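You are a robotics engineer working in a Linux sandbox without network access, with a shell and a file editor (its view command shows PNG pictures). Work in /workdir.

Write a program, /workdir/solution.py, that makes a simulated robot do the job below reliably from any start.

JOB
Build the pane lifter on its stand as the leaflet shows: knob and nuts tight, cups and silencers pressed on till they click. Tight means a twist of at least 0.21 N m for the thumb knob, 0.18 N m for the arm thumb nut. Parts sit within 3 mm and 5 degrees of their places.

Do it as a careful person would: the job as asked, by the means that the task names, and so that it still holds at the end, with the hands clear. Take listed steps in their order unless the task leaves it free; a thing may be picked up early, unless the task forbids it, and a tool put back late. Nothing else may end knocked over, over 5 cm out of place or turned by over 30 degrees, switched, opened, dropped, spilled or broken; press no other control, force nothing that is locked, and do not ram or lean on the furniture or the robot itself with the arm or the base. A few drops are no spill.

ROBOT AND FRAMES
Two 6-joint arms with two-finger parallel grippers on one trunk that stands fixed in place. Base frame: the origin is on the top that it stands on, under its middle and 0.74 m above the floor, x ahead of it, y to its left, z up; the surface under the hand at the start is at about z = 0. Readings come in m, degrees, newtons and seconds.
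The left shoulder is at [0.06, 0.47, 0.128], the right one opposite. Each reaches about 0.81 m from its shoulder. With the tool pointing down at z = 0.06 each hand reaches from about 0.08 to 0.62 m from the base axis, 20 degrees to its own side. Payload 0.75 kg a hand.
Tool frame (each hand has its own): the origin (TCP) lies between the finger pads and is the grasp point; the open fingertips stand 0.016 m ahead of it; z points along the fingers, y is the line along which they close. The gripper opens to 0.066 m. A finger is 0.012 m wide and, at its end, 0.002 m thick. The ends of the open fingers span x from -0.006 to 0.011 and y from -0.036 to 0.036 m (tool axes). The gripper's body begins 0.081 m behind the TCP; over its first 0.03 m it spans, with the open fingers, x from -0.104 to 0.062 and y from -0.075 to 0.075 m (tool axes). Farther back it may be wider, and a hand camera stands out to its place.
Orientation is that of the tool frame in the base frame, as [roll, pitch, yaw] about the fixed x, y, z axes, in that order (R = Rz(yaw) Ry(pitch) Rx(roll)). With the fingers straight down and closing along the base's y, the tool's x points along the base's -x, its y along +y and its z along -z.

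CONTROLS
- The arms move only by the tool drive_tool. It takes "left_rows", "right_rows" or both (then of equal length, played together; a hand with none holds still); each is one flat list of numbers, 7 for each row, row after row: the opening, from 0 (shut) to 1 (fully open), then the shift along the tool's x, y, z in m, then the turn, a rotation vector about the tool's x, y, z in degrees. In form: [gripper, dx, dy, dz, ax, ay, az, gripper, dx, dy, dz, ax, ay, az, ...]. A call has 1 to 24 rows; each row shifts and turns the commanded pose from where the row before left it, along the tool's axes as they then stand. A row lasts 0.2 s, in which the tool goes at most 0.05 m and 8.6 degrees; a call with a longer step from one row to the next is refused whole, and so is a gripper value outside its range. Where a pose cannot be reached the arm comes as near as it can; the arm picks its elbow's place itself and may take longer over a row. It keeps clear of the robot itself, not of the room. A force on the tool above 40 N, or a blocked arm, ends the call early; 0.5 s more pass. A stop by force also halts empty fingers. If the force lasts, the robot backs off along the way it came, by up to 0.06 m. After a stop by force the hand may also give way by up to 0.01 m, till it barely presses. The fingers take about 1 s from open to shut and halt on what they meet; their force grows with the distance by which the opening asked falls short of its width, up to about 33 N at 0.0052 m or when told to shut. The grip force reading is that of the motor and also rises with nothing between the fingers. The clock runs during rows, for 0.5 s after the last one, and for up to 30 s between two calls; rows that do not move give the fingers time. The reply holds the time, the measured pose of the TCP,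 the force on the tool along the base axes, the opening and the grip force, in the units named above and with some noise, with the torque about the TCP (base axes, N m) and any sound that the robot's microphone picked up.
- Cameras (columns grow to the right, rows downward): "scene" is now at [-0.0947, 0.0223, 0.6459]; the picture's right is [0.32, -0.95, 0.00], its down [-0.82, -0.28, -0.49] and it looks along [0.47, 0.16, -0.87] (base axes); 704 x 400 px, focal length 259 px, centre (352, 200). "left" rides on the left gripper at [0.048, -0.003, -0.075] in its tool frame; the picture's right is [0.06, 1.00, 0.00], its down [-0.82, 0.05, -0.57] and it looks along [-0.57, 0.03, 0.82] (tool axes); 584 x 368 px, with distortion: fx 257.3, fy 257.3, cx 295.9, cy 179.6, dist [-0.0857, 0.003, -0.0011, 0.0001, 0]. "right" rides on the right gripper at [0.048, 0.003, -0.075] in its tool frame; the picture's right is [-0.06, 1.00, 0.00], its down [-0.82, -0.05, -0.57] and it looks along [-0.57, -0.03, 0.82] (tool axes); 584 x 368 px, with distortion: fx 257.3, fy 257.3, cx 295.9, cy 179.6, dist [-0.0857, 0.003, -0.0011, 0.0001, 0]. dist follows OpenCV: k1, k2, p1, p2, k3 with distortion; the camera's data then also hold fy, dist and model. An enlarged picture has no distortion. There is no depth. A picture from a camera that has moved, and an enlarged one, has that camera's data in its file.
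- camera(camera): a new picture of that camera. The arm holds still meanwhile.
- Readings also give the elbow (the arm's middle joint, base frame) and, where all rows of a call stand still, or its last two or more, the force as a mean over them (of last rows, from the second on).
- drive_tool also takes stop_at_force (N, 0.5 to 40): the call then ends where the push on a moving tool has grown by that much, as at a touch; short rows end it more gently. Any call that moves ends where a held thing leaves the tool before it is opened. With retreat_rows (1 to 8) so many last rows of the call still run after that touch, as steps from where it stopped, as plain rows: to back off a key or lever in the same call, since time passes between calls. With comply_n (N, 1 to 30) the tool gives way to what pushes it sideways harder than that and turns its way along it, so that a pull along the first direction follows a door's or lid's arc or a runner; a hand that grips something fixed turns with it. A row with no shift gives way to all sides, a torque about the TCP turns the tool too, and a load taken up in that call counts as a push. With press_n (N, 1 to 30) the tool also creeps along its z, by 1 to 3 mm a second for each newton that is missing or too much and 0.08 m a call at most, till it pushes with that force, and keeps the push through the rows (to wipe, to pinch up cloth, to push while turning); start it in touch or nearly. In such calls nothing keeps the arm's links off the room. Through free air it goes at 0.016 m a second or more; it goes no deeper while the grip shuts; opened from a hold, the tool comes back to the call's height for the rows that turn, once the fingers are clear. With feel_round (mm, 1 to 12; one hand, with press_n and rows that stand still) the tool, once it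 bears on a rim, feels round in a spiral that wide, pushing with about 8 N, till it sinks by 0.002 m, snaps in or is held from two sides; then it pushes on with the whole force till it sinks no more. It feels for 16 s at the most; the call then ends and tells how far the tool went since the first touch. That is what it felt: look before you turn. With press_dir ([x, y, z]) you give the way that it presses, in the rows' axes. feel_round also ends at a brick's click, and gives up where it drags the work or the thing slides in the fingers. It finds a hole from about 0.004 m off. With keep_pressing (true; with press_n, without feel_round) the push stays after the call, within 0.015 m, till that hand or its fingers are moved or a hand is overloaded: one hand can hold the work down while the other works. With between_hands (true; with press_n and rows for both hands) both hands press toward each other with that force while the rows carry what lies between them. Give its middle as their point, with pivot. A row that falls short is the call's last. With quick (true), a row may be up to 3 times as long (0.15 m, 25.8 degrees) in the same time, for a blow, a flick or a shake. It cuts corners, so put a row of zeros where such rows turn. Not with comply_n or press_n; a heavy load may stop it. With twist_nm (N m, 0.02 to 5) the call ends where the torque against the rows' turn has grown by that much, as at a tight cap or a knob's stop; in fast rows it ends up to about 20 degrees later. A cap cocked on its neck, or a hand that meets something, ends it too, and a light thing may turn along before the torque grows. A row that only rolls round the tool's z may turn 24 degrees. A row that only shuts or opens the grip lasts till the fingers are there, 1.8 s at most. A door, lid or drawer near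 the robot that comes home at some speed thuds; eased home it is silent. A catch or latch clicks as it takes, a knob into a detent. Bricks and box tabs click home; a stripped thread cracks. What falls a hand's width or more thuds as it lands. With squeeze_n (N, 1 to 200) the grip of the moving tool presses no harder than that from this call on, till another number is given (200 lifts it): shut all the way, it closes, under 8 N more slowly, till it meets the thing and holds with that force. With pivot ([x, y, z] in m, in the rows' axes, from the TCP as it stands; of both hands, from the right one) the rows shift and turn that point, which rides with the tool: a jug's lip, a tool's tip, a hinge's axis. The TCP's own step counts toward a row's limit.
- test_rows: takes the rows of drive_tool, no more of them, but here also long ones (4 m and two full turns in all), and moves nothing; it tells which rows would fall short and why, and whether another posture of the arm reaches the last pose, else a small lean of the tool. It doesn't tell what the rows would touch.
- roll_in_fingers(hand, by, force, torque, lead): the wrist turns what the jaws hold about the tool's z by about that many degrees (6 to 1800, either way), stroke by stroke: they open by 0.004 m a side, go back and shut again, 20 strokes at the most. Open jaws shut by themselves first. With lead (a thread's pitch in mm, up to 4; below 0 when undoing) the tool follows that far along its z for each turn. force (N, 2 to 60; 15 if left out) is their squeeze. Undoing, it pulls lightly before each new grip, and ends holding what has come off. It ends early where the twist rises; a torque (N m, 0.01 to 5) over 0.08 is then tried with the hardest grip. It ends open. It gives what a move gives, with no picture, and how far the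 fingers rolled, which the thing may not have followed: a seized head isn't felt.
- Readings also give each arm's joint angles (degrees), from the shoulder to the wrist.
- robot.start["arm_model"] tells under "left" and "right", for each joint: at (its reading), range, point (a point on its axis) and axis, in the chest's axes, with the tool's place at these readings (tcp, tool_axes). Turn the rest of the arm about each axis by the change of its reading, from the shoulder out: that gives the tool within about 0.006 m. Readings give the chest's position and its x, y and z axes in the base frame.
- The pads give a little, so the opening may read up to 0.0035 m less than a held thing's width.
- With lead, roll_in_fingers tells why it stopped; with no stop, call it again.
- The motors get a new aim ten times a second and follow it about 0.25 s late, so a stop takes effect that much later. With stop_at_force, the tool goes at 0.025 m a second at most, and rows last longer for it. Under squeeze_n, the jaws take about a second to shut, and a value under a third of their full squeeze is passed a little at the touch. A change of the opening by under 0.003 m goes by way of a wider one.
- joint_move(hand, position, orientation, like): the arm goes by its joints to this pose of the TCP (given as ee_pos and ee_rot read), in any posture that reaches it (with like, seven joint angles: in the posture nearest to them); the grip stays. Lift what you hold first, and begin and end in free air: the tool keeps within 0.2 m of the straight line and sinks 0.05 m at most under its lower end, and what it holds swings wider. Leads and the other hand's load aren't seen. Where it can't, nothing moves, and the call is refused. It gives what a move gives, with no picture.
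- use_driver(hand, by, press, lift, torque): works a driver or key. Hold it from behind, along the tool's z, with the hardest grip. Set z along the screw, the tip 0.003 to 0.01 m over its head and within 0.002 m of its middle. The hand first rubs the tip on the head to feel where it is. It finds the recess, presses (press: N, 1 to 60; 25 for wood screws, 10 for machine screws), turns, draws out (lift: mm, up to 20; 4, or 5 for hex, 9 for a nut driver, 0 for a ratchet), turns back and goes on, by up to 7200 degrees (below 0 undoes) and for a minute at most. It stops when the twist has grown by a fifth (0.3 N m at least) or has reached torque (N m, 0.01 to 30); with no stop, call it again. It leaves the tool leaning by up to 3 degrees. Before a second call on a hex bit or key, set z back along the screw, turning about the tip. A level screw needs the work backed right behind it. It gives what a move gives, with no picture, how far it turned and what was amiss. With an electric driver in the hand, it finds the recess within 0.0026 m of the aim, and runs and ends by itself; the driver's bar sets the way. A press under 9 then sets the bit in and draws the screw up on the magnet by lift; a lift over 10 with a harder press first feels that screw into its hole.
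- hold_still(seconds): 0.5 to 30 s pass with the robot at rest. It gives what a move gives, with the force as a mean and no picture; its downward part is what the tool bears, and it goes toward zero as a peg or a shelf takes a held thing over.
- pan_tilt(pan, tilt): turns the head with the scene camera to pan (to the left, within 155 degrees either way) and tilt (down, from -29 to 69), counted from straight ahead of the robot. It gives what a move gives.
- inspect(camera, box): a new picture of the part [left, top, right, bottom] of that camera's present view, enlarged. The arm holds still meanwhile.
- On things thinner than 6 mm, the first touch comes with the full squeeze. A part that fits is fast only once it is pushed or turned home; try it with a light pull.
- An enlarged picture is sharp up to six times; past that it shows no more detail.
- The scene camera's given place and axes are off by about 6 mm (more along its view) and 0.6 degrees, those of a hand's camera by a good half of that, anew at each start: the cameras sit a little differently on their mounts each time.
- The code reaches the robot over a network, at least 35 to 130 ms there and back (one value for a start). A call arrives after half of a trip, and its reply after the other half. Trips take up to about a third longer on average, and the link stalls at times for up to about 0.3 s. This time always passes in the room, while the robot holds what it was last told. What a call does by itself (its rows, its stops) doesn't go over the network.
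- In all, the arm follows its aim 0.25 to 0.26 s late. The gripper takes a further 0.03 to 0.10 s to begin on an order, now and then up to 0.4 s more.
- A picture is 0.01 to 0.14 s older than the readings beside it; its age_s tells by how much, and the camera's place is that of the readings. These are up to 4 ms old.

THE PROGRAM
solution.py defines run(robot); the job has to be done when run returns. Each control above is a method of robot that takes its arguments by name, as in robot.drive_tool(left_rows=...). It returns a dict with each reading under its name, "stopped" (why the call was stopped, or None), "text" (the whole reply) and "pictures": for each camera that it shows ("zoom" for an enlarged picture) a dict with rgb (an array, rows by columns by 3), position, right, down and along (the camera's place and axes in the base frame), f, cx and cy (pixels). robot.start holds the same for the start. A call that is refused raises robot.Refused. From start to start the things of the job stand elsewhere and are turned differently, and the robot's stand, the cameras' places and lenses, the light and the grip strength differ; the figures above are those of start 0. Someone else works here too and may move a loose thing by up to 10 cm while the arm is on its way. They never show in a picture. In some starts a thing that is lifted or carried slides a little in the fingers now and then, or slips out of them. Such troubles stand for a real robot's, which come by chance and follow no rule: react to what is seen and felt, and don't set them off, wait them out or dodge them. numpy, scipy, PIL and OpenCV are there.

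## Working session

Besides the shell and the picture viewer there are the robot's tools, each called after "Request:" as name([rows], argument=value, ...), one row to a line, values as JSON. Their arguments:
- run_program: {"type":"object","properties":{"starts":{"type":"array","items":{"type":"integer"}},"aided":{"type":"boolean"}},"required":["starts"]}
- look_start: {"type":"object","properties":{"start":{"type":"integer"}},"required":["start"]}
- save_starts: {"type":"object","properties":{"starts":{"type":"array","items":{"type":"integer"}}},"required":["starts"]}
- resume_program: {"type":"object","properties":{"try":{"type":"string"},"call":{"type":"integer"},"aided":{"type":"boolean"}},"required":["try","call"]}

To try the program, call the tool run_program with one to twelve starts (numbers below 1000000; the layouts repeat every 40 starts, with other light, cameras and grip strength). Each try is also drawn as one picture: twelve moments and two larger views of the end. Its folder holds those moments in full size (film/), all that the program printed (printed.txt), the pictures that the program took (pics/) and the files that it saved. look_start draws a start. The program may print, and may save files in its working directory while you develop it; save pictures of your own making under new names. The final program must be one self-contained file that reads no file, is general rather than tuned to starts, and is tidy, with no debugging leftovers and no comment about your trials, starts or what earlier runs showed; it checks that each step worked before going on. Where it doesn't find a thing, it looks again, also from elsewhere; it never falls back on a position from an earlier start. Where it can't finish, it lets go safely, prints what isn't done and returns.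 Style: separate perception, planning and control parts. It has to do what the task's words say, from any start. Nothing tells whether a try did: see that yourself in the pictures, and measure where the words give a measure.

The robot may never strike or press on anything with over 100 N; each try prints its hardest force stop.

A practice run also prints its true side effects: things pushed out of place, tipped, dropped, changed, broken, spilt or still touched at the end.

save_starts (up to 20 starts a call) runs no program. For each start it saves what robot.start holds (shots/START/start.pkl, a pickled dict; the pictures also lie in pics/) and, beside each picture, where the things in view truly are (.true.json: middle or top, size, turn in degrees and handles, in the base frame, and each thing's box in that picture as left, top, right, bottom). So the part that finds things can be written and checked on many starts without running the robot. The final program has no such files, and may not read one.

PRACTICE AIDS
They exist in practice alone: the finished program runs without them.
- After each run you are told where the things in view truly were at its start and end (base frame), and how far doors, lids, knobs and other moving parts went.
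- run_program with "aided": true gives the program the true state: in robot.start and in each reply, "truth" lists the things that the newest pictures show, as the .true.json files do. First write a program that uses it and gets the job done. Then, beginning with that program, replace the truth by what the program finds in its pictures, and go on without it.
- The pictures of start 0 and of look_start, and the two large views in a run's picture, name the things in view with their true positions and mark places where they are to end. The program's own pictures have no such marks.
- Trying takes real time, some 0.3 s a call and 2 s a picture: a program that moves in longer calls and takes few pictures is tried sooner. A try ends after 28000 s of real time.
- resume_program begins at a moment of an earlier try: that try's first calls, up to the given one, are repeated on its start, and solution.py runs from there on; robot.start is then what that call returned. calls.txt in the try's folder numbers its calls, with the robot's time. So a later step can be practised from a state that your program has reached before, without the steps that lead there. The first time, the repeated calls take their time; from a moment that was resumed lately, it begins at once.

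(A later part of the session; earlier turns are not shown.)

Request:
run_program(starts=[200,201,203,205,207,209,211,212,214,215,216,218], aided=false)

```text
start 200: the program ran to its end; ended at 1690 s after 1197 calls; force stops 0; side effects: none; picture: runs/047_start200/film.png
truly, at the start (base frame, m): main beam middle [0.145, 0.222, 0.018], turned 86.0 degrees; vacuum ejector middle [0.374, 0.522, 0.011], turned 156.0 degrees; cross arm middle [0.273, 0.279, 0.025], turned 71.0 degrees; buffer sleeve middle [0.243, 0.215, 0.012], turned -53.0 degrees; buffer sleeve middle [0.187, 0.01, 0.012], turned -57.0 degrees; cross arm middle [0.416, 0.401, 0.025], turned -94.0 degrees; buffer sleeve middle [0.153, -0.116, 0.012], turned -128.0 degrees; buffer sleeve middle [0.393, -0.07, 0.012], turned 33.0 degrees; thumb knob middle [0.305, -0.303, 0.01], turned -144.0 degrees; arm thumb nut middle [0.319, -0.102, 0.008], turned -72.0 degrees; exhaust silencer middle [0.09, -0.243, 0.016], turned 66.0 degrees; bellows suction cup middle [0.282, -0.201, 0.016], turned 81.0 degrees; bellows suction cup middle [0.377, -0.208, 0.016], turned -33.0 degrees; arm thumb nut middle [0.386, -0.141, 0.008], turned 142.0 degrees; exhaust silencer middle [0.367, -0.03, 0.016], turned -77.0 degrees; bellows suction cup middle [0.634, -0.216, 0.016], turned -55.0 degrees
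truly, at the end (base frame, m): main beam middle [0.36, 0.13, 0.068], turned 90.0 degrees; vacuum ejector middle [0.361, 0.13, 0.073], turned 90.0 degrees; cross arm middle [0.361, 0.033, 0.087], turned 90.0 degrees; buffer sleeve middle [0.421, 0.229, 0.09], turned -52.0 degrees; buffer sleeve middle [0.301, 0.226, 0.09], turned 98.0 degrees; cross arm middle [0.361, 0.228, 0.087], turned -89.0 degrees; buffer sleeve middle [0.422, 0.033, 0.09], turned -96.0 degrees; buffer sleeve middle [0.3, 0.033, 0.09], turned 81.0 degrees; thumb knob middle [0.36, 0.13, 0.093], turned 122.0 degrees; arm thumb nut middle [0.36, 0.033, 0.082], turned 14.0 degrees; exhaust silencer middle [0.361, 0.089, 0.091], turned -42.0 degrees; bellows suction cup middle [0.301, 0.033, 0.118], turned 92.0 degrees; bellows suction cup middle [0.301, 0.227, 0.118], turned 160.0 degrees; arm thumb nut middle [0.36, 0.227, 0.082], turned -118.0 degrees; exhaust silencer middle [0.361, 0.171, 0.091], turned -92.0 degrees; bellows suction cup middle [0.421, 0.033, 0.118], turned 35.0 degrees
1690s c1197 The pane lifter is built.
cpu 89 mem 177

start 201: the program ran to its end; ended at 1178 s after 904 calls; force stops 0; side effects: none; picture: runs/047_start201/film.png
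truly, at the start (base frame, m): main beam middle [0.052, 0.273, 0.018], turned -113.0 degrees; vacuum ejector middle [0.431, 0.462, 0.011], turned 52.0 degrees; cross arm middle [0.225, 0.225, 0.025], turned 98.0 degrees; buffer sleeve middle [0.279, -0.322, 0.012], turned 124.0 degrees; buffer sleeve middle [0.118, -0.034, 0.012], turned 125.0 degrees; cross arm middle [0.353, 0.363, 0.025], turned -94.0 degrees; buffer sleeve middle [0.204, -0.439, 0.012], turned 6.0 degrees; buffer sleeve middle [0.382, -0.407, 0.012], turned -171.0 degrees; thumb knob middle [0.202, -0.09, 0.01], turned 177.0 degrees; arm thumb nut middle [0.515, -0.304, 0.008], turned -133.0 degrees; exhaust silencer middle [0.318, -0.071, 0.016], turned 79.0 degrees; bellows suction cup middle [0.144, 0.045, 0.016], turned 131.0 degrees; bellows suction cup middle [0.382, 0.04, 0.016], turned 131.0 degrees; arm thumb nut middle [0.1, -0.107, 0.008], turned -178.0 degrees; exhaust silencer middle [0.214, -0.204, 0.016], turned 110.0 degrees; bellows suction cup middle [0.413, -0.099, 0.016], turned -44.0 degrees
truly, at the end (base frame, m): main beam middle [0.26, 0.029, 0.068], turned 90.0 degrees; vacuum ejector middle [0.261, 0.029, 0.073], turned 90.0 degrees; cross arm middle [0.261, -0.068, 0.087], turned -90.0 degrees; buffer sleeve middle [0.321, -0.068, 0.09], turned 125.0 degrees; buffer sleeve middle [0.32, 0.127, 0.09], turned 97.0 degrees; cross arm middle [0.26, 0.127, 0.087], turned 90.0 degrees; buffer sleeve middle [0.201, -0.068, 0.09], turned 160.0 degrees; buffer sleeve middle [0.2, 0.126, 0.09], turned 33.0 degrees; thumb knob middle [0.26, 0.03, 0.093], turned 22.0 degrees; arm thumb nut middle [0.26, -0.068, 0.082], turned 68.0 degrees; exhaust silencer middle [0.261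, -0.012, 0.091], turned 169.0 degrees; bellows suction cup middle [0.2, 0.126, 0.118], turned -48.0 degrees; bellows suction cup middle [0.32, 0.127, 0.118], turned 133.0 degrees; arm thumb nut middle [0.261, 0.126, 0.082], turned -155.0 degrees; exhaust silencer middle [0.261, 0.07, 0.091], turned 43.0 degrees; bellows suction cup middle [0.321, -0.068, 0.118], turned -45.0 degrees
1178s c904 The pane lifter is built.
cpu 68 mem 174

start 203: the program ran to its end; ended at 1353 s after 1018 calls; force stops 0; side effects: none; picture: runs/047_start203/film.png
truly, at the start (base frame, m): main beam middle [0.155, 0.277, 0.018], turned 90.0 degrees; vacuum ejector middle [0.294, 0.439, 0.011], turned -82.0 degrees; cross arm middle [0.542, 0.257, 0.025], turned 151.0 degrees; buffer sleeve middle [0.375, -0.041, 0.012], turned -106.0 degrees; buffer sleeve middle [0.327, -0.243, 0.012], turned -83.0 degrees; cross arm middle [0.371, 0.292, 0.025], turned -67.0 degrees; buffer sleeve middle [0.579, -0.238, 0.012], turned -52.0 degrees; buffer sleeve middle [0.637, -0.298, 0.012], turned 157.0 degrees; thumb knob middle [0.398, -0.179, 0.01], turned -55.0 degrees; arm thumb nut middle [0.512, -0.021, 0.008], turned -35.0 degrees; exhaust silencer middle [0.263, -0.055, 0.016], turned -50.0 degrees; bellows suction cup middle [0.413, 0.202, 0.016], turned -68.0 degrees; bellows suction cup middle [0.392, -0.328, 0.016], turned -179.0 degrees; arm thumb nut middle [0.533, 0.058, 0.008], turned 97.0 degrees; exhaust silencer middle [0.427, -0.261, 0.016], turned 49.0 degrees; bellows suction cup middle [0.182, 0.017, 0.016], turned -127.0 degrees
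truly, at the end (base frame, m): main beam middle [0.409, 0.081, 0.068], turned -90.0 degrees; vacuum ejector middle [0.409, 0.081, 0.073], turned 90.0 degrees; cross arm middle [0.409, 0.178, 0.087], turned 90.0 degrees; buffer sleeve middle [0.468, 0.179, 0.09], turned 14.0 degrees; buffer sleeve middle [0.348, 0.179, 0.09], turned 97.0 degrees; cross arm middle [0.409, -0.016, 0.087], turned 90.0 degrees; buffer sleeve middle [0.349, -0.016, 0.09], turned -37.0 degrees; buffer sleeve middle [0.469, -0.016, 0.09], turned -62.0 degrees; thumb knob middle [0.41, 0.08, 0.093], turned 122.0 degrees; arm thumb nut middle [0.409, 0.178, 0.082], turned 174.0 degrees; exhaust silencer middle [0.409, 0.122, 0.091], turned -39.0 degrees; bellows suction cup middle [0.469, 0.178, 0.118], turned 110.0 degrees; bellows suction cup middle [0.469, -0.016, 0.118], turned 76.0 degrees; arm thumb nut middle [0.409, -0.016, 0.082], turned 123.0 degrees; exhaust silencer middle [0.41, 0.04, 0.091], turned -57.0 degrees; bellows suction cup middle [0.349, 0.178, 0.118], turned 53.0 degrees
1353s c1018 The pane lifter is built.
cpu 69 mem 183

start 205: the program ran to its end; ended at 1252 s after 878 calls; force stops 0; side effects: none; picture: runs/047_start205/film.png
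truly, at the start (base frame, m): main beam middle [0.115, 0.154, 0.018], turned -90.0 degrees; vacuum ejector middle [0.274, 0.438, 0.011], turned 159.0 degrees; cross arm middle [0.215, 0.369, 0.025], turned 87.0 degrees; buffer sleeve middle [0.2, -0.321, 0.012], turned -100.0 degrees; buffer sleeve middle [0.275, -0.079, 0.012], turned 97.0 degrees; cross arm middle [0.304, 0.26, 0.025], turned -60.0 degrees; buffer sleeve middle [0.366, -0.2, 0.012], turned 7.0 degrees; buffer sleeve middle [0.167, 0.102, 0.012], turned -35.0 degrees; thumb knob middle [0.369, -0.025, 0.01], turned 73.0 degrees; arm thumb nut middle [0.195, -0.016, 0.008], turned -105.0 degrees; exhaust silencer middle [0.28, -0.174, 0.016], turned -172.0 degrees; bellows suction cup middle [0.262, -0.242, 0.016], turned -31.0 degrees; bellows suction cup middle [0.116, -0.312, 0.016], turned -59.0 degrees; arm thumb nut middle [0.149, -0.1, 0.008], turned 155.0 degrees; exhaust silencer middle [0.25, -0.334, 0.016], turned -33.0 degrees; bellows suction cup middle [0.273, -0.008, 0.016], turned -37.0 degrees
truly, at the end (base frame, m): main beam middle [0.26, 0.13, 0.068], turned 90.0 degrees; vacuum ejector middle [0.26, 0.13, 0.073], turned -90.0 degrees; cross arm middle [0.26, 0.032, 0.087], turned 90.0 degrees; buffer sleeve middle [0.2, 0.226, 0.09], turned 111.0 degrees; cross arm middle [0.259, 0.226, 0.087], turned 90.0 degrees; buffer sleeve middle [0.2, 0.032, 0.09], turned 180.0 degrees; buffer sleeve middle [0.32, 0.227, 0.09], turned 176.0 degrees; thumb knob middle [0.26, 0.13, 0.093], turned 15.0 degrees; arm thumb nut middle [0.26, 0.227, 0.082], turned -97.0 degrees; exhaust silencer middle [0.259, 0.171, 0.091], turned 150.0 degrees; bellows suction cup middle [0.2, 0.032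, 0.118], turned 150.0 degrees; bellows suction cup middle [0.32, 0.032, 0.118], turned -163.0 degrees; arm thumb nut middle [0.26, 0.033, 0.082], turned -2.0 degrees; exhaust silencer middle [0.26, 0.089, 0.091], turned -123.0 degrees; bellows suction cup middle [0.199, 0.226, 0.118], turned -39.0 degrees; bellows suction cup middle [0.319, 0.227, 0.118], turned -141.0 degrees
1252s c878 The pane lifter is built.
cpu 75 mem 178

start 207: the program ran to its end; ended at 1405 s after 1004 calls; force stops 0; side effects: none; picture: runs/047_start207/film.png
truly, at the start (base frame, m): main beam middle [0.426, 0.367, 0.018], turned -146.0 degrees; vacuum ejector middle [0.261, 0.147, 0.011], turned 27.0 degrees; cross arm middle [0.499, 0.016, 0.025], turned 156.0 degrees; buffer sleeve middle [0.326, -0.362, 0.012], turned 24.0 degrees; buffer sleeve middle [0.291, -0.114, 0.012], turned -170.0 degrees; cross arm middle [0.464, 0.174, 0.025], turned 73.0 degrees; buffer sleeve middle [0.416, -0.459, 0.012], turned -108.0 degrees; buffer sleeve middle [0.218, -0.399, 0.012], turned -144.0 degrees; thumb knob middle [0.216, -0.035, 0.01], turned -77.0 degrees; arm thumb nut middle [0.239, 0.063, 0.008], turned 122.0 degrees; exhaust silencer middle [0.141, -0.111, 0.016], turned -99.0 degrees; bellows suction cup middle [0.291, -0.06, 0.016], turned 7.0 degrees; bellows suction cup middle [0.367, -0.231, 0.016], turned 3.0 degrees; arm thumb nut middle [0.393, -0.168, 0.008], turned -156.0 degrees; exhaust silencer middle [0.342, -0.426, 0.016], turned -134.0 degrees; bellows suction cup middle [0.552, -0.231, 0.016], turned 129.0 degrees
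truly, at the end (base frame, m): main beam middle [0.359, 0.031, 0.068], turned -90.0 degrees; vacuum ejector middle [0.359, 0.03, 0.073], turned 90.0 degrees; cross arm middle [0.359, -0.067, 0.087], turned 91.0 degrees; buffer sleeve middle [0.42, -0.066, 0.09], turned -35.0 degrees; buffer sleeve middle [0.299, -0.068, 0.09], turned -66.0 degrees; cross arm middle [0.359, 0.128, 0.087], turned -89.0 degrees; buffer sleeve middle [0.418, 0.129, 0.09], turned -106.0 degrees; buffer sleeve middle [0.298, 0.127, 0.09], turned 101.0 degrees; thumb knob middle [0.36, 0.03, 0.093], turned 9.0 degrees; arm thumb nut middle [0.359, 0.128, 0.082], turned -154.0 degrees; exhaust silencer middle [0.359, 0.071, 0.091], turned -52.0 degrees; bellows suction cup middle [0.419, 0.128, 0.118], turned 70.0 degrees; bellows suction cup middle [0.299, -0.068, 0.118], turned -176.0 degrees; arm thumb nut middle [0.36, -0.066, 0.082], turned 39.0 degrees; exhaust silencer middle [0.36, -0.011, 0.091], turned 121.0 degrees; bellows suction cup middle [0.299, 0.127, 0.118], turned -107.0 degrees
1405s c1004 The pane lifter is built.
cpu 59 mem 174

start 209: the program ran to its end; ended at 1784 s after 1007 calls; force stops 0; side effects: none; picture: runs/047_start209/film.png
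truly, at the start (base frame, m): main beam middle [0.251, 0.384, 0.018], turned -6.0 degrees; vacuum ejector middle [0.501, 0.47, 0.011], turned -25.0 degrees; cross arm middle [0.423, 0.275, 0.025], turned 84.0 degrees; buffer sleeve middle [0.232, -0.163, 0.012], turned -71.0 degrees; buffer sleeve middle [0.204, 0.072, 0.012], turned -43.0 degrees; cross arm middle [0.342, 0.548, 0.025], turned 75.0 degrees; buffer sleeve middle [0.359, -0.184, 0.012], turned 160.0 degrees; buffer sleeve middle [0.263, 0.02, 0.012], turned 122.0 degrees; thumb knob middle [0.463, 0.162, 0.01], turned 6.0 degrees; arm thumb nut middle [0.403, -0.095, 0.008], turned 164.0 degrees; exhaust silencer middle [0.312, -0.183, 0.016], turned 99.0 degrees; bellows suction cup middle [0.253, 0.235, 0.016], turned -162.0 degrees; bellows suction cup middle [0.578, -0.292, 0.016], turned 170.0 degrees; arm thumb nut middle [0.28, -0.25, 0.008], turned 41.0 degrees; exhaust silencer middle [0.436, -0.019, 0.016], turned -93.0 degrees; bellows suction cup middle [0.613, -0.144, 0.016], turned -121.0 degrees
truly, at the end (base frame, m): main beam middle [0.36, 0.13, 0.068], turned 90.0 degrees; vacuum ejector middle [0.36, 0.13, 0.073], turned 90.0 degrees; cross arm middle [0.36, 0.032, 0.087], turned -90.0 degrees; buffer sleeve middle [0.42, 0.033, 0.09], turned -100.0 degrees; buffer sleeve middle [0.419, 0.227, 0.09], turned -42.0 degrees; cross arm middle [0.359, 0.226, 0.087], turned 91.0 degrees; buffer sleeve middle [0.3, 0.032, 0.09], turned -4.0 degrees; buffer sleeve middle [0.299, 0.225, 0.09], turned -71.0 degrees; thumb knob middle [0.36, 0.13, 0.093], turned 91.0 degrees; arm thumb nut middle [0.36, 0.033, 0.082], turned -130.0 degrees; exhaust silencer middle [0.359, 0.171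, 0.091], turned 120.0 degrees; bellows suction cup middle [0.299, 0.226, 0.118], turned 34.0 degrees; bellows suction cup middle [0.42, 0.033, 0.118], turned -62.0 degrees; arm thumb nut middle [0.359, 0.227, 0.082], turned -47.0 degrees; exhaust silencer middle [0.36, 0.089, 0.091], turned -77.0 degrees; bellows suction cup middle [0.3, 0.032, 0.118], turned -135.0 degrees
1784s c1007 The pane lifter is built.
cpu 439 mem 170

start 211: the program ran to its end; ended at 2268 s after 1543 calls; force stops 0; side effects: none; picture: runs/047_start211/film.png
truly, at the start (base frame, m): main beam middle [0.139, -0.007, 0.018], turned -64.0 degrees; vacuum ejector middle [0.247, 0.466, 0.011], turned -107.0 degrees; cross arm middle [0.393, 0.2, 0.025], turned 103.0 degrees; buffer sleeve middle [0.263, -0.154, 0.012], turned -117.0 degrees; buffer sleeve middle [0.413, -0.343, 0.012], turned -59.0 degrees; cross arm middle [0.187, 0.313, 0.025], turned 67.0 degrees; buffer sleeve middle [0.066, -0.297, 0.012], turned 164.0 degrees; buffer sleeve middle [0.276, -0.24, 0.012], turned 116.0 degrees; thumb knob middle [0.432, -0.26, 0.01], turned -10.0 degrees; arm thumb nut middle [0.372, 0.059, 0.008], turned 47.0 degrees; exhaust silencer middle [0.368, -0.027, 0.016], turned -30.0 degrees; bellows suction cup middle [0.246, -0.327, 0.016], turned 74.0 degrees; bellows suction cup middle [0.224, -0.469, 0.016], turned 79.0 degrees; arm thumb nut middle [0.182, -0.17, 0.008], turned -77.0 degrees; exhaust silencer middle [0.13, -0.3, 0.016], turned -45.0 degrees; bellows suction cup middle [0.346, -0.129, 0.016], turned 4.0 degrees
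truly, at the end (base frame, m): main beam middle [0.26, 0.03, 0.068], turned -90.0 degrees; vacuum ejector middle [0.261, 0.03, 0.073], turned -90.0 degrees; cross arm middle [0.261, -0.068, 0.087], turned 90.0 degrees; buffer sleeve middle [0.201, -0.068, 0.09], turned 65.0 degrees; buffer sleeve middle [0.32, 0.127, 0.09], turned -163.0 degrees; cross arm middle [0.26, 0.126, 0.087], turned 90.0 degrees; buffer sleeve middle [0.2, 0.127, 0.09], turned 1.0 degrees; buffer sleeve middle [0.321, -0.068, 0.09], turned 108.0 degrees; thumb knob middle [0.26, 0.03, 0.093], turned -164.0 degrees; arm thumb nut middle [0.261, 0.127, 0.082], turned 130.0 degrees; exhaust silencer middle [0.26, 0.071, 0.091], turned -16.0 degrees; bellows suction cup middle [0.321, -0.068, 0.118], turned -103.0 degrees; bellows suction cup middle [0.32, 0.127, 0.118], turned -30.0 degrees; arm thumb nut middle [0.26, -0.067, 0.082], turned 134.0 degrees; exhaust silencer middle [0.261, -0.011, 0.091], turned -166.0 degrees; bellows suction cup middle [0.201, -0.068, 0.118], turned -146.0 degrees
2268s c1543 The pane lifter is built.
cpu 98 mem 171

start 212: the program ran to its end; ended at 2208 s after 1539 calls; force stops 0; side effects: none; picture: runs/047_start212/film.png
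truly, at the start (base frame, m): main beam middle [0.113, 0.258, 0.018], turned 71.0 degrees; vacuum ejector middle [0.49, 0.139, 0.011], turned 113.0 degrees; cross arm middle [0.33, 0.152, 0.025], turned 102.0 degrees; buffer sleeve middle [0.17, 0.004, 0.012], turned 147.0 degrees; buffer sleeve middle [0.145, -0.08, 0.012], turned 152.0 degrees; cross arm middle [0.382, 0.256, 0.025], turned -66.0 degrees; buffer sleeve middle [0.294, -0.155, 0.012], turned 179.0 degrees; buffer sleeve middle [0.249, -0.047, 0.012], turned -137.0 degrees; thumb knob middle [0.221, 0.059, 0.01], turned 164.0 degrees; arm thumb nut middle [0.357, -0.097, 0.008], turned 60.0 degrees; exhaust silencer middle [0.287, -0.364, 0.016], turned -46.0 degrees; bellows suction cup middle [0.35, -0.28, 0.016], turned 113.0 degrees; bellows suction cup middle [0.158, 0.084, 0.016], turned 6.0 degrees; arm thumb nut middle [0.437, -0.165, 0.008], turned 6.0 degrees; exhaust silencer middle [0.336, -0.35, 0.016], turned 112.0 degrees; bellows suction cup middle [0.505, -0.342, 0.016], turned 164.0 degrees
truly, at the end (base frame, m): main beam middle [0.36, 0.029, 0.068], turned -90.0 degrees; vacuum ejector middle [0.36, 0.03, 0.073], turned -90.0 degrees; cross arm middle [0.361, -0.068, 0.087], turned 91.0 degrees; buffer sleeve middle [0.299, 0.126, 0.09], turned -35.0 degrees; buffer sleeve middle [0.419, 0.127, 0.09], turned 139.0 degrees; cross arm middle [0.359, 0.127, 0.087], turned 90.0 degrees; buffer sleeve middle [0.422, -0.067, 0.09], turned -54.0 degrees; buffer sleeve middle [0.302, -0.068, 0.09], turned 71.0 degrees; thumb knob middle [0.36, 0.03, 0.093], turned -112.0 degrees; arm thumb nut middle [0.361, -0.068, 0.082], turned 62.0 degrees; exhaust silencer middle [0.36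, 0.071, 0.091], turned -151.0 degrees; bellows suction cup middle [0.301, -0.069, 0.118], turned 106.0 degrees; bellows suction cup middle [0.419, 0.127, 0.118], turned 8.0 degrees; arm thumb nut middle [0.36, 0.126, 0.082], turned -98.0 degrees; exhaust silencer middle [0.36, -0.011, 0.091], turned 10.0 degrees; bellows suction cup middle [0.299, 0.126, 0.118], turned 45.0 degrees
2208s c1539 The pane lifter is built.
cpu 83 mem 179

start 214: the program ran to its end; ended at 1136 s after 894 calls; force stops 0; side effects: none; picture: runs/047_start214/film.png
truly, at the start (base frame, m): main beam middle [0.349, 0.329, 0.018], turned -152.0 degrees; vacuum ejector middle [0.131, 0.258, 0.011], turned -85.0 degrees; cross arm middle [0.33, 0.542, 0.025], turned 171.0 degrees; buffer sleeve middle [0.467, -0.069, 0.012], turned -32.0 degrees; buffer sleeve middle [0.255, -0.034, 0.012], turned -178.0 degrees; cross arm middle [0.513, 0.475, 0.025], turned 105.0 degrees; buffer sleeve middle [0.173, -0.012, 0.012], turned -91.0 degrees; buffer sleeve middle [0.352, -0.334, 0.012], turned 116.0 degrees; thumb knob middle [0.499, 0.072, 0.01], turned -7.0 degrees; arm thumb nut middle [0.262, -0.286, 0.008], turned -10.0 degrees; exhaust silencer middle [0.219, 0.058, 0.016], turned 137.0 degrees; bellows suction cup middle [0.203, 0.205, 0.016], turned -40.0 degrees; bellows suction cup middle [0.291, -0.191, 0.016], turned 147.0 degrees; arm thumb nut middle [0.348, -0.126, 0.008], turned 103.0 degrees; exhaust silencer middle [0.499, -0.107, 0.016], turned 165.0 degrees; bellows suction cup middle [0.204, 0.131, 0.016], turned -51.0 degrees
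truly, at the end (base frame, m): main beam middle [0.36, 0.13, 0.068], turned 90.0 degrees; vacuum ejector middle [0.36, 0.131, 0.073], turned -90.0 degrees; cross arm middle [0.359, 0.033, 0.087], turned 90.0 degrees; buffer sleeve middle [0.299, 0.033, 0.09], turned -17.0 degrees; buffer sleeve middle [0.419, 0.228, 0.09], turned 168.0 degrees; cross arm middle [0.359, 0.227, 0.087], turned -90.0 degrees; buffer sleeve middle [0.298, 0.227, 0.09], turned 68.0 degrees; buffer sleeve middle [0.42, 0.034, 0.09], turned 30.0 degrees; thumb knob middle [0.36, 0.13, 0.093], turned -24.0 degrees; arm thumb nut middle [0.36, 0.227, 0.082], turned -49.0 degrees; exhaust silencer middle [0.36, 0.172, 0.091], turned -133.0 degrees; bellows suction cup middle [0.419, 0.228, 0.118], turned -42.0 degrees; bellows suction cup middle [0.419, 0.034, 0.118], turned 58.0 degrees; arm thumb nut middle [0.36, 0.033, 0.082], turned 47.0 degrees; exhaust silencer middle [0.36, 0.09, 0.091], turned -96.0 degrees; bellows suction cup middle [0.299, 0.227, 0.118], turned 130.0 degrees
1136s c894 The pane lifter is built.
cpu 64 mem 177

start 215: the program ran to its end; ended at 1266 s after 931 calls; force stops 0; side effects: none; picture: runs/047_start215/film.png
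truly, at the start (base frame, m): main beam middle [0.21, 0.298, 0.018], turned 110.0 degrees; vacuum ejector middle [0.442, 0.498, 0.011], turned 96.0 degrees; cross arm middle [0.656, 0.46, 0.025], turned 33.0 degrees; buffer sleeve middle [0.552, 0.058, 0.012], turned 78.0 degrees; buffer sleeve middle [0.165, 0.025, 0.012], turned 75.0 degrees; cross arm middle [0.455, 0.354, 0.025], turned -51.0 degrees; buffer sleeve middle [0.239, -0.087, 0.012], turned -107.0 degrees; buffer sleeve middle [0.484, -0.046, 0.012], turned 130.0 degrees; thumb knob middle [0.467, -0.131, 0.01], turned 30.0 degrees; arm thumb nut middle [0.601, -0.348, 0.008], turned 140.0 degrees; exhaust silencer middle [0.328, -0.25, 0.016], turned 134.0 degrees; bellows suction cup middle [0.299, -0.023, 0.016], turned -3.0 degrees; bellows suction cup middle [0.16, -0.095, 0.016], turned 63.0 degrees; arm thumb nut middle [0.369, -0.083, 0.008], turned 28.0 degrees; exhaust silencer middle [0.232, -0.266, 0.016], turned -49.0 degrees; bellows suction cup middle [0.15, -0.282, 0.016], turned 140.0 degrees
truly, at the end (base frame, m): main beam middle [0.41, 0.08, 0.068], turned -90.0 degrees; vacuum ejector middle [0.411, 0.08, 0.073], turned 90.0 degrees; cross arm middle [0.411, -0.017, 0.087], turned 90.0 degrees; buffer sleeve middle [0.351, -0.017, 0.09], turned 168.0 degrees; buffer sleeve middle [0.47, 0.177, 0.09], turned 75.0 degrees; cross arm middle [0.41, 0.177, 0.087], turned 90.0 degrees; buffer sleeve middle [0.35, 0.177, 0.09], turned 2.0 degrees; buffer sleeve middle [0.471, -0.017, 0.09], turned 140.0 degrees; thumb knob middle [0.41, 0.08, 0.093], turned -11.0 degrees; arm thumb nut middle [0.41, 0.177, 0.082], turned -11.0 degrees; exhaust silencer middle [0.411, 0.121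, 0.091], turned 34.0 degrees; bellows suction cup middle [0.35, 0.177, 0.118], turned 179.0 degrees; bellows suction cup middle [0.47, 0.178, 0.118], turned -56.0 degrees; arm thumb nut middle [0.41, -0.017, 0.082], turned 150.0 degrees; exhaust silencer middle [0.411, 0.039, 0.091], turned -160.0 degrees; bellows suction cup middle [0.351, -0.017, 0.118], turned -41.0 degrees
1266s c931 The pane lifter is built.
cpu 67 mem 186

start 216: the program ran to its end; ended at 1158 s after 893 calls; force stops 0; side effects: none; picture: runs/047_start216/film.png
truly, at the start (base frame, m): main beam middle [0.136, 0.23, 0.018], turned -160.0 degrees; vacuum ejector middle [0.478, 0.471, 0.011], turned 140.0 degrees; cross arm middle [0.503, 0.157, 0.025], turned -173.0 degrees; buffer sleeve middle [0.195, -0.094, 0.012], turned -90.0 degrees; buffer sleeve middle [0.442, -0.415, 0.012], turned 130.0 degrees; cross arm middle [0.469, 0.321, 0.025], turned -54.0 degrees; buffer sleeve middle [0.3, -0.018, 0.012], turned -40.0 degrees; buffer sleeve middle [0.299, -0.064, 0.012], turned 150.0 degrees; thumb knob middle [0.518, -0.063, 0.01], turned -58.0 degrees; arm thumb nut middle [0.223, 0.048, 0.008], turned 92.0 degrees; exhaust silencer middle [0.433, -0.029, 0.016], turned 136.0 degrees; bellows suction cup middle [0.304, -0.125, 0.016], turned 84.0 degrees; bellows suction cup middle [0.347, -0.248, 0.016], turned -43.0 degrees; arm thumb nut middle [0.278, 0.029, 0.008], turned -140.0 degrees; exhaust silencer middle [0.614, -0.185, 0.016], turned 96.0 degrees; bellows suction cup middle [0.131, 0.053, 0.016], turned -170.0 degrees
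truly, at the end (base frame, m): main beam middle [0.36, 0.13, 0.068], turned -90.0 degrees; vacuum ejector middle [0.359, 0.13, 0.073], turned -90.0 degrees; cross arm middle [0.36, 0.032, 0.087], turned 90.0 degrees; buffer sleeve middle [0.42, 0.227, 0.09], turned -143.0 degrees; buffer sleeve middle [0.3, 0.032, 0.09], turned -33.0 degrees; cross arm middle [0.36, 0.226, 0.087], turned 90.0 degrees; buffer sleeve middle [0.419, 0.033, 0.09], turned -174.0 degrees; buffer sleeve middle [0.299, 0.226, 0.09], turned 153.0 degrees; thumb knob middle [0.36, 0.13, 0.093], turned 141.0 degrees; arm thumb nut middle [0.359, 0.227, 0.082], turned 173.0 degrees; exhaust silencer middle [0.359, 0.171, 0.091], turned -73.0 degrees; bellows suction cup middle [0.42, 0.032, 0.118], turned 42.0 degrees; bellows suction cup middle [0.3, 0.032, 0.118], turned 154.0 degrees; arm thumb nut middle [0.36, 0.033, 0.082], turned 120.0 degrees; exhaust silencer middle [0.36, 0.089, 0.091], turned -174.0 degrees; bellows suction cup middle [0.42, 0.226, 0.118], turned 175.0 degrees
1158s c893 The pane lifter is built.
cpu 73 mem 179

start 218: the program ran to its end; ended at 1620 s after 1238 calls; force stops 0; side effects: none; picture: runs/047_start218/film.png
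truly, at the start (base frame, m): main beam middle [0.372, 0.338, 0.018], turned 48.0 degrees; vacuum ejector middle [0.595, 0.211, 0.011], turned -146.0 degrees; cross arm middle [0.187, 0.153, 0.025], turned 56.0 degrees; buffer sleeve middle [0.256, -0.396, 0.012], turned 79.0 degrees; buffer sleeve middle [0.324, -0.51, 0.012], turned 122.0 degrees; cross arm middle [0.448, 0.056, 0.025], turned 11.0 degrees; buffer sleeve middle [0.579, -0.491, 0.012], turned -130.0 degrees; buffer sleeve middle [0.421, -0.325, 0.012], turned -88.0 degrees; thumb knob middle [0.172, -0.558, 0.01], turned -51.0 degrees; arm thumb nut middle [0.24, -0.094, 0.008], turned 165.0 degrees; exhaust silencer middle [0.273, -0.489, 0.016], turned 174.0 degrees; bellows suction cup middle [0.289, -0.018, 0.016], turned 165.0 degrees; bellows suction cup middle [0.397, -0.269, 0.016], turned -41.0 degrees; arm thumb nut middle [0.136, -0.255, 0.008], turned 127.0 degrees; exhaust silencer middle [0.162, -0.322, 0.016], turned 11.0 degrees; bellows suction cup middle [0.278, -0.225, 0.016], turned -141.0 degrees
truly, at the end (base frame, m): main beam middle [0.41, -0.12, 0.068], turned 89.0 degrees; vacuum ejector middle [0.41, -0.121, 0.073], turned -91.0 degrees; cross arm middle [0.409, -0.217, 0.087], turned -91.0 degrees; buffer sleeve middle [0.469, -0.218, 0.09], turned 78.0 degrees; buffer sleeve middle [0.351, -0.023, 0.09], turned -68.0 degrees; cross arm middle [0.411, -0.024, 0.087], turned -91.0 degrees; buffer sleeve middle [0.472, -0.025, 0.09], turned 42.0 degrees; buffer sleeve middle [0.349, -0.216, 0.09], turned 89.0 degrees; thumb knob middle [0.41, -0.12, 0.093], turned -5.0 degrees; arm thumb nut middle [0.409, -0.217, 0.082], turned -33.0 degrees; exhaust silencer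 middle [0.41, -0.08, 0.091], turned -98.0 degrees; bellows suction cup middle [0.469, -0.218, 0.118], turned 30.0 degrees; bellows suction cup middle [0.349, -0.216, 0.118], turned -134.0 degrees; arm thumb nut middle [0.412, -0.023, 0.082], turned -71.0 degrees; exhaust silencer middle [0.409, -0.162, 0.091], turned -97.0 degrees; bellows suction cup middle [0.351, -0.023, 0.118], turned 54.0 degrees
1620s c1238 The pane lifter is built.
cpu 83 mem 183
```

```bash
cd /workdir; ls; ls dev | head -80; diff -r parts parts_046 && echo same
```

```text
__pycache__
build.py
dev
final_044.py
parts
parts_037
parts_038
parts_039
parts_040
parts_041
parts_042
parts_043
parts_044
parts_046
pics
runs
shots
solution.py
src
start0
__pycache__
a.txt
a_tmp.py
around.py
b.txt
cal1.pkl
calls.py
cl.py
crop.py
ds.py
e1.py
e2.py
e3.py
e4.py
e42.py
e43.py
e44.py
e45.py
e5.py
e6.py
e7.py
e8.py
e9.py
endshots.py
ent.py
ent2.py
ent3.py
ent4.py
ev
ex0.py
finger.pkl
fitsh.py
fnd.py
heldev.py
heldev2.py
hook.py
hook2.py
hook_steps.py
hook_survey.py
kin0.py
kin2.py
kin3.py
kin4.py
lab.py
lg
lib0.py
meas.py
meas2.py
mkw.py
mkw2.py
mock.py
mont.py
ov.py
ovs.py
plan1.py
plan2.py
plan3.py
plan4.py
plot.py
prog.py
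pv.py
q1.py
q2.py
q3.py
q4.py
q5.py
rep.py
res.pkl
rf.py
s1.py
s2.py
s3.py
s4.py
s5.py
s6.py
s7.py
s8.py
shapes0.py
sheet.py
show.py
same
```

```bash
cd /workdir/dev; cat ev; cat lg; for k in 211 212; do echo == $k; ./ev 047_start$k 0 | cut -c1-170 | head -150; done
```

```text
#!/bin/bash
# ev RUN_START FROM [TO]
grep -E "PICK|PUT|MOUNT|##|DONE|INJECT|forget| add|refind|MEND|LABEL|SIDESTEP|HEARD (p|t)" /workdir/runs/$1/log.txt | awk -v a=$2 -v b=${3:-99999} '{c=substr($2,2)+0} c>=a&&c<=b' | cut -d' ' -f2- | sed -E 's/ +cpu [0-9]+//; s/silencer/sil/g; s/thumb //g; s/suction //; s/Setback: //; s/ +/ /g; s/\.[0-9]*( |\])/\1/g' | cut -c1-90 | paste -sd';' 
#!/bin/bash
# lg RUN_START A B [width]
awk -v a=$2 -v b=$3 '{c=substr($2,2)+0} c>=a&&c<=b' /workdir/runs/$1/log.txt | grep -v " TRUE \| look s" | cut -d' ' -f2- | cut -c1-${4:-130}
== 211
c6 add leaflet upright [571 14];c6 add stand upright [272 21];c6 add cross arm upright [407 193];c6 add ejector upright [258 460];c6 add main beam upright [148 -13];c6 ad
== 212
c6 add leaflet upright [644 67];c6 add stand upright [350 38];c6 add cross arm upright [372 264 ];c6 add cross arm upright [321 161];c6 add ejector upright [476 145];c6 a
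```

```bash
cd /workdir/dev; for k in 211 212; do echo == $k; ./ev 047_start$k 7 ; done
```

```text
== 211
c7 add nut upright [384 50];c8 add sleeve upright [ 286 -252];c8 add sleeve upright [ 273 -164];c8 add knob upright [ 445 -273];c8 add sil upright [379 -37];c8 add cup upright [ 357 -139];c9 add sleeve upright [ 424 -357];c9 add cup upright [ 334 -466];c9 add holder upright [ 342 -377];c9 add cup upright [ 255 -340];c9 add cup upright [ 233 -484];c11 add nut upright [ 190 -181];c12 add sleeve upright [ 73 -308];c12 add sil upright [ 138 -312 ];c37 PICK main beam upright left [137 -9 5] lean 0;c49 MOUNT main beam left [258 27 50];c87 DONE main beam aside 0 h 0 ang 0.4;c92 LABEL 0 0 ;c92 PICK ejector upright left [245 464 10] lean 15;c103 MOUNT ejector left [258 27 62];c136 DONE ejector aside 0 h -0 ang 0.3;c136 PICK knob upright right [ 431 -264 13 ] lean 0;c148 MOUNT knob right [258 28 84];c236 DONE knob aside 0 h -0 ang 0.9;c236 PICK cross arm upright left [185 311 5] lean 0;c248 MOUNT left cross arm left [259 124 62];c276 DONE left cross arm aside 0 h -0 ang 0.2;c276 PICK cross arm upright left [391 198 5] lean 15;c287 MOUNT right cross arm left [259 -70 62];c399 ## the right cross arm keeps catching;c402 MOUNT right cross arm left [259 -69 62];c521 ## the right cross arm keeps catching;c524 PUT upright [220 240] lean 18;c541 PICK cross arm upright left [219 240 5] lean 15;c554 MOUNT right cross arm left [260 -70 62];c667 ## the right cross arm keeps catching;c670 MOUNT right cross arm left [260 -70 62];c766 DONE right cross arm aside 0 h -0 ang 0.8;c766 PICK nut upright left [371 57 11] lean 0;c777 MOUNT left nut left [258 125 73];c837 DONE left nut aside 0 h 1 ang 0.3;c837 PICK nut upright right [ 180 -173 11] lean 0;c851 MOUNT right nut right [260 -70 74];c916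 DONE right nut aside 0 h -0 ang 0.4;c916 PICK sil upright left [367 -29 19] lean 15;c930 MOUNT left sil left [259 68 75];c947 DONE left sil aside 0 h 1 ang 0.4;c947 PICK sil upright right [ 128 -304 19] lean 0;c959 MOUNT right sil right [259 -13 74];c976 DONE right sil aside 0 h 0 ang 0.5;c976 PICK sleeve upright right [ 412 -346 11] lean 30;c987 MOUNT far left sleeve right [319 125 77];c1013 DONE far left sleeve aside 0 h 1 ang 0.2;c1013 PICK sleeve upright right [ 63 -302 11] lean 30;c1024 MOUNT near left sleeve right [199 123 78 ];c1055 DONE near left sleeve aside 0 h 1 ang 0.2;c1055 PICK sleeve upright right [ 275 -244 11] lean 0;c1067 MOUNT far right sleeve right [320 -71 77];c1093 DONE far right sleeve aside 0 h 1 ang 0.2;c1093 PICK sleeve upright right [ 262 -157 11] lean 0;c1103 MOUNT near right sleeve right [200 -69 77];c1131 DONE near right sleeve aside 0 h 1 ang 0.5;c1131 PICK cup upright right [ 223 -474 21] lean 30;c1142 MOUNT far left cup right [318 125 102];c1160 DONE far left cup aside 0 h 0 ang 0.2;c1160 PICK cup upright right [ 244 -331 21] lean 30;c1173 MOUNT near left cup right [199 123 102];c1280 ## the near left cup keeps catching;c1283 MOUNT near left cup right [199 123 102];c1388 ## the near left cup keeps catching;c1391 PUT upright [ 220 -240] lean 33;c1405 PICK cup upright right [ 325 -454 21] lean 30;c1416 MOUNT near left cup right [200 123 102];c1436 DONE near left cup aside 0 h 0 ang 0.3;c1436 PICK cup upright right [ 217 -240 21] lean 0;c1448 MOUNT far right cup right [322 -70 101];c1468 DONE far right cup aside 0 h 0 ang 0.3;c1468 PICK cup upright right [ 347 -131 21] lean 0;c1478 MOUNT near right cup right [201 -69 101];c1541 DONE near right cup aside 0 h 1 ang 0.5;c1543 ## The pane lifter is built.
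== 212
c8 add sleeve upright [ 284 -145 ];c8 add nut upright [ 425 -154];c8 add nut upright [346 -87 ];c9 add cup upright [ 491 -329];c9 add cup upright [ 339 -268];c9 add sil upright [ 325 -337];c9 add sil upright [ 277 -352];c9 add holder upright [ 420 -349];c11 add sleeve upright [242 -37];c11 add sleeve upright [162 13];c11 add sleeve upright [138 -70];c11 add knob upright [213 69];c11 add cup upright [151 94];c12 add cup upright [ 201 -294];c40 PICK cross arm upright left [327 154 5] lean 0;c52 PUT upright [220 240] lean 0;c71 PICK nut upright right [354 -95 11] lean 0;c82 PUT upright [ 140 -200] lean 0;c100 PICK main beam upright left [108 258 5] lean 0;c113 MOUNT main beam left [357 31 50];c165 DONE main beam aside 0 h 0 ang 0.3;c169 LABEL 0 0 ;c169 PICK ejector upright left [486 140 10] lean 0;c182 MOUNT ejector left [357 31 62];c219 DONE ejector aside 0 h -0 ang 0.5;c219 PICK knob upright left [217 60 12] lean 0;c229 MOUNT knob left [357 31 84];c291 DONE knob aside 0 h -0 ang 0.7;c291 PICK cross arm upright left [378 258 5] lean 0;c302 MOUNT left cross arm left [357 128 61];c331 DONE left cross arm aside 0 h -0 ang 0.6;c331 PICK cross arm upright left [218 239 5] lean 30;c341 MOUNT right cross arm left [357 -66 62];c386 refind held [ 2 -0 19] -24 rx-0 w23 -> held [ 3 -0 17] -22 rx2 w23.4;c390 DONE right cross arm aside 0 h -0 ang 0.4;c390 PICK nut upright right [ 433 -164 11] lean 0;c402 PUT upright [240 20] lean 0;c419 PICK nut upright left [241 21 11] lean 0;c432 MOUNT left nut left [356 128 74];c500 DONE left nut aside 1 h 1 ang 0.4;c500 PICK nut upright right [ 141 -198 11] lean 0;c513 MOUNT right nut right [358 -67 73];c608 DONE right nut aside 0 h 1 ang 0.4;c608 PICK sil upright right [ 284 -364 20 ] lean 15;c621 MOUNT left sil right [356 72 75];c642 DONE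 left sil aside 0 h 1 ang 0.9;c642 PICK sil upright right [ 332 -349 19] lean 0;c654 MOUNT right sil right [356 -10 74];c673 DONE right sil aside 0 h 0 ang 0.9;c673 PICK sleeve upright left [141 -79 12 ] lean 0;c686 MOUNT far left sleeve left [416 128 77];c714 DONE far left sleeve aside 0 h 0 ang 0.7;c714 PICK sleeve upright left [165 4 11] lean 0;c724 MOUNT near left sleeve left [296 127 78];c787 DONE near left sleeve aside 0 h 0 ang 0.7;c787 PICK sleeve upright right [ 289 -154 11] lean 15;c800 MOUNT far right sleeve right [417 -67 76];c830 DONE far right sleeve aside 0 h 1 ang 0.5;c830 PICK sleeve upright right [245 -46 11] lean 0;c840 MOUNT near right sleeve right [297 -67 78];c877 refind held [ 4 -0 13] -0 rx0 w16 -> held [ 2 -0 11] -25 rx-0 w16.5;c878 ## the near right sleeve has not gone on straight;c881 MOUNT near right sleeve right [297 -67 77];c949 DONE near right sleeve aside 0 h 1 ang 0.2;c949 PICK cup upright left [153 84 21] lean 0;c961 MOUNT far left cup left [416 128 101];c980 DONE far left cup aside 0 h 0 ang 0.3;c980 PICK cup upright right [ 502 -341 21] lean 30;c992 MOUNT near left cup right [295 127 102];c1013 DONE near left cup aside 0 h -1 ang 0.2;c1013 PICK cup upright right [ 346 -279 21] lean 15;c1026 MOUNT far right cup right [418 -66 101];c1127 ## the far right cup keeps catching;c1130 MOUNT far right cup right [418 -66 100];c1223 ## the far right cup keeps catching;c1226 PUT upright [ 140 -200] lean 17;c1243 PICK cup upright right [ 204 -305 21] lean 15;c1255 MOUNT far right cup right [418 -67 100];c1273 DONE far right cup aside 0 h -0 ang 0.3;c1273 PICK cup upright right [ 142 -190 21] lean 0;c1283 MOUNT near right cup right [298 -68 102];c1387 ## the near right cup keeps catching;c1390 MOUNT near right cup right [298 -69 101];c1488 ## the near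 right cup keeps catching;c1491 PUT upright [ 220 -240] lean 4;c1507 PICK cup upright right [ 220 -244 21] lean 0;c1517 MOUNT near right cup right [298 -68 101];c1537 DONE near right cup aside 0 h 1 ang 0.2;c1539 ## The pane lifter is built.
```

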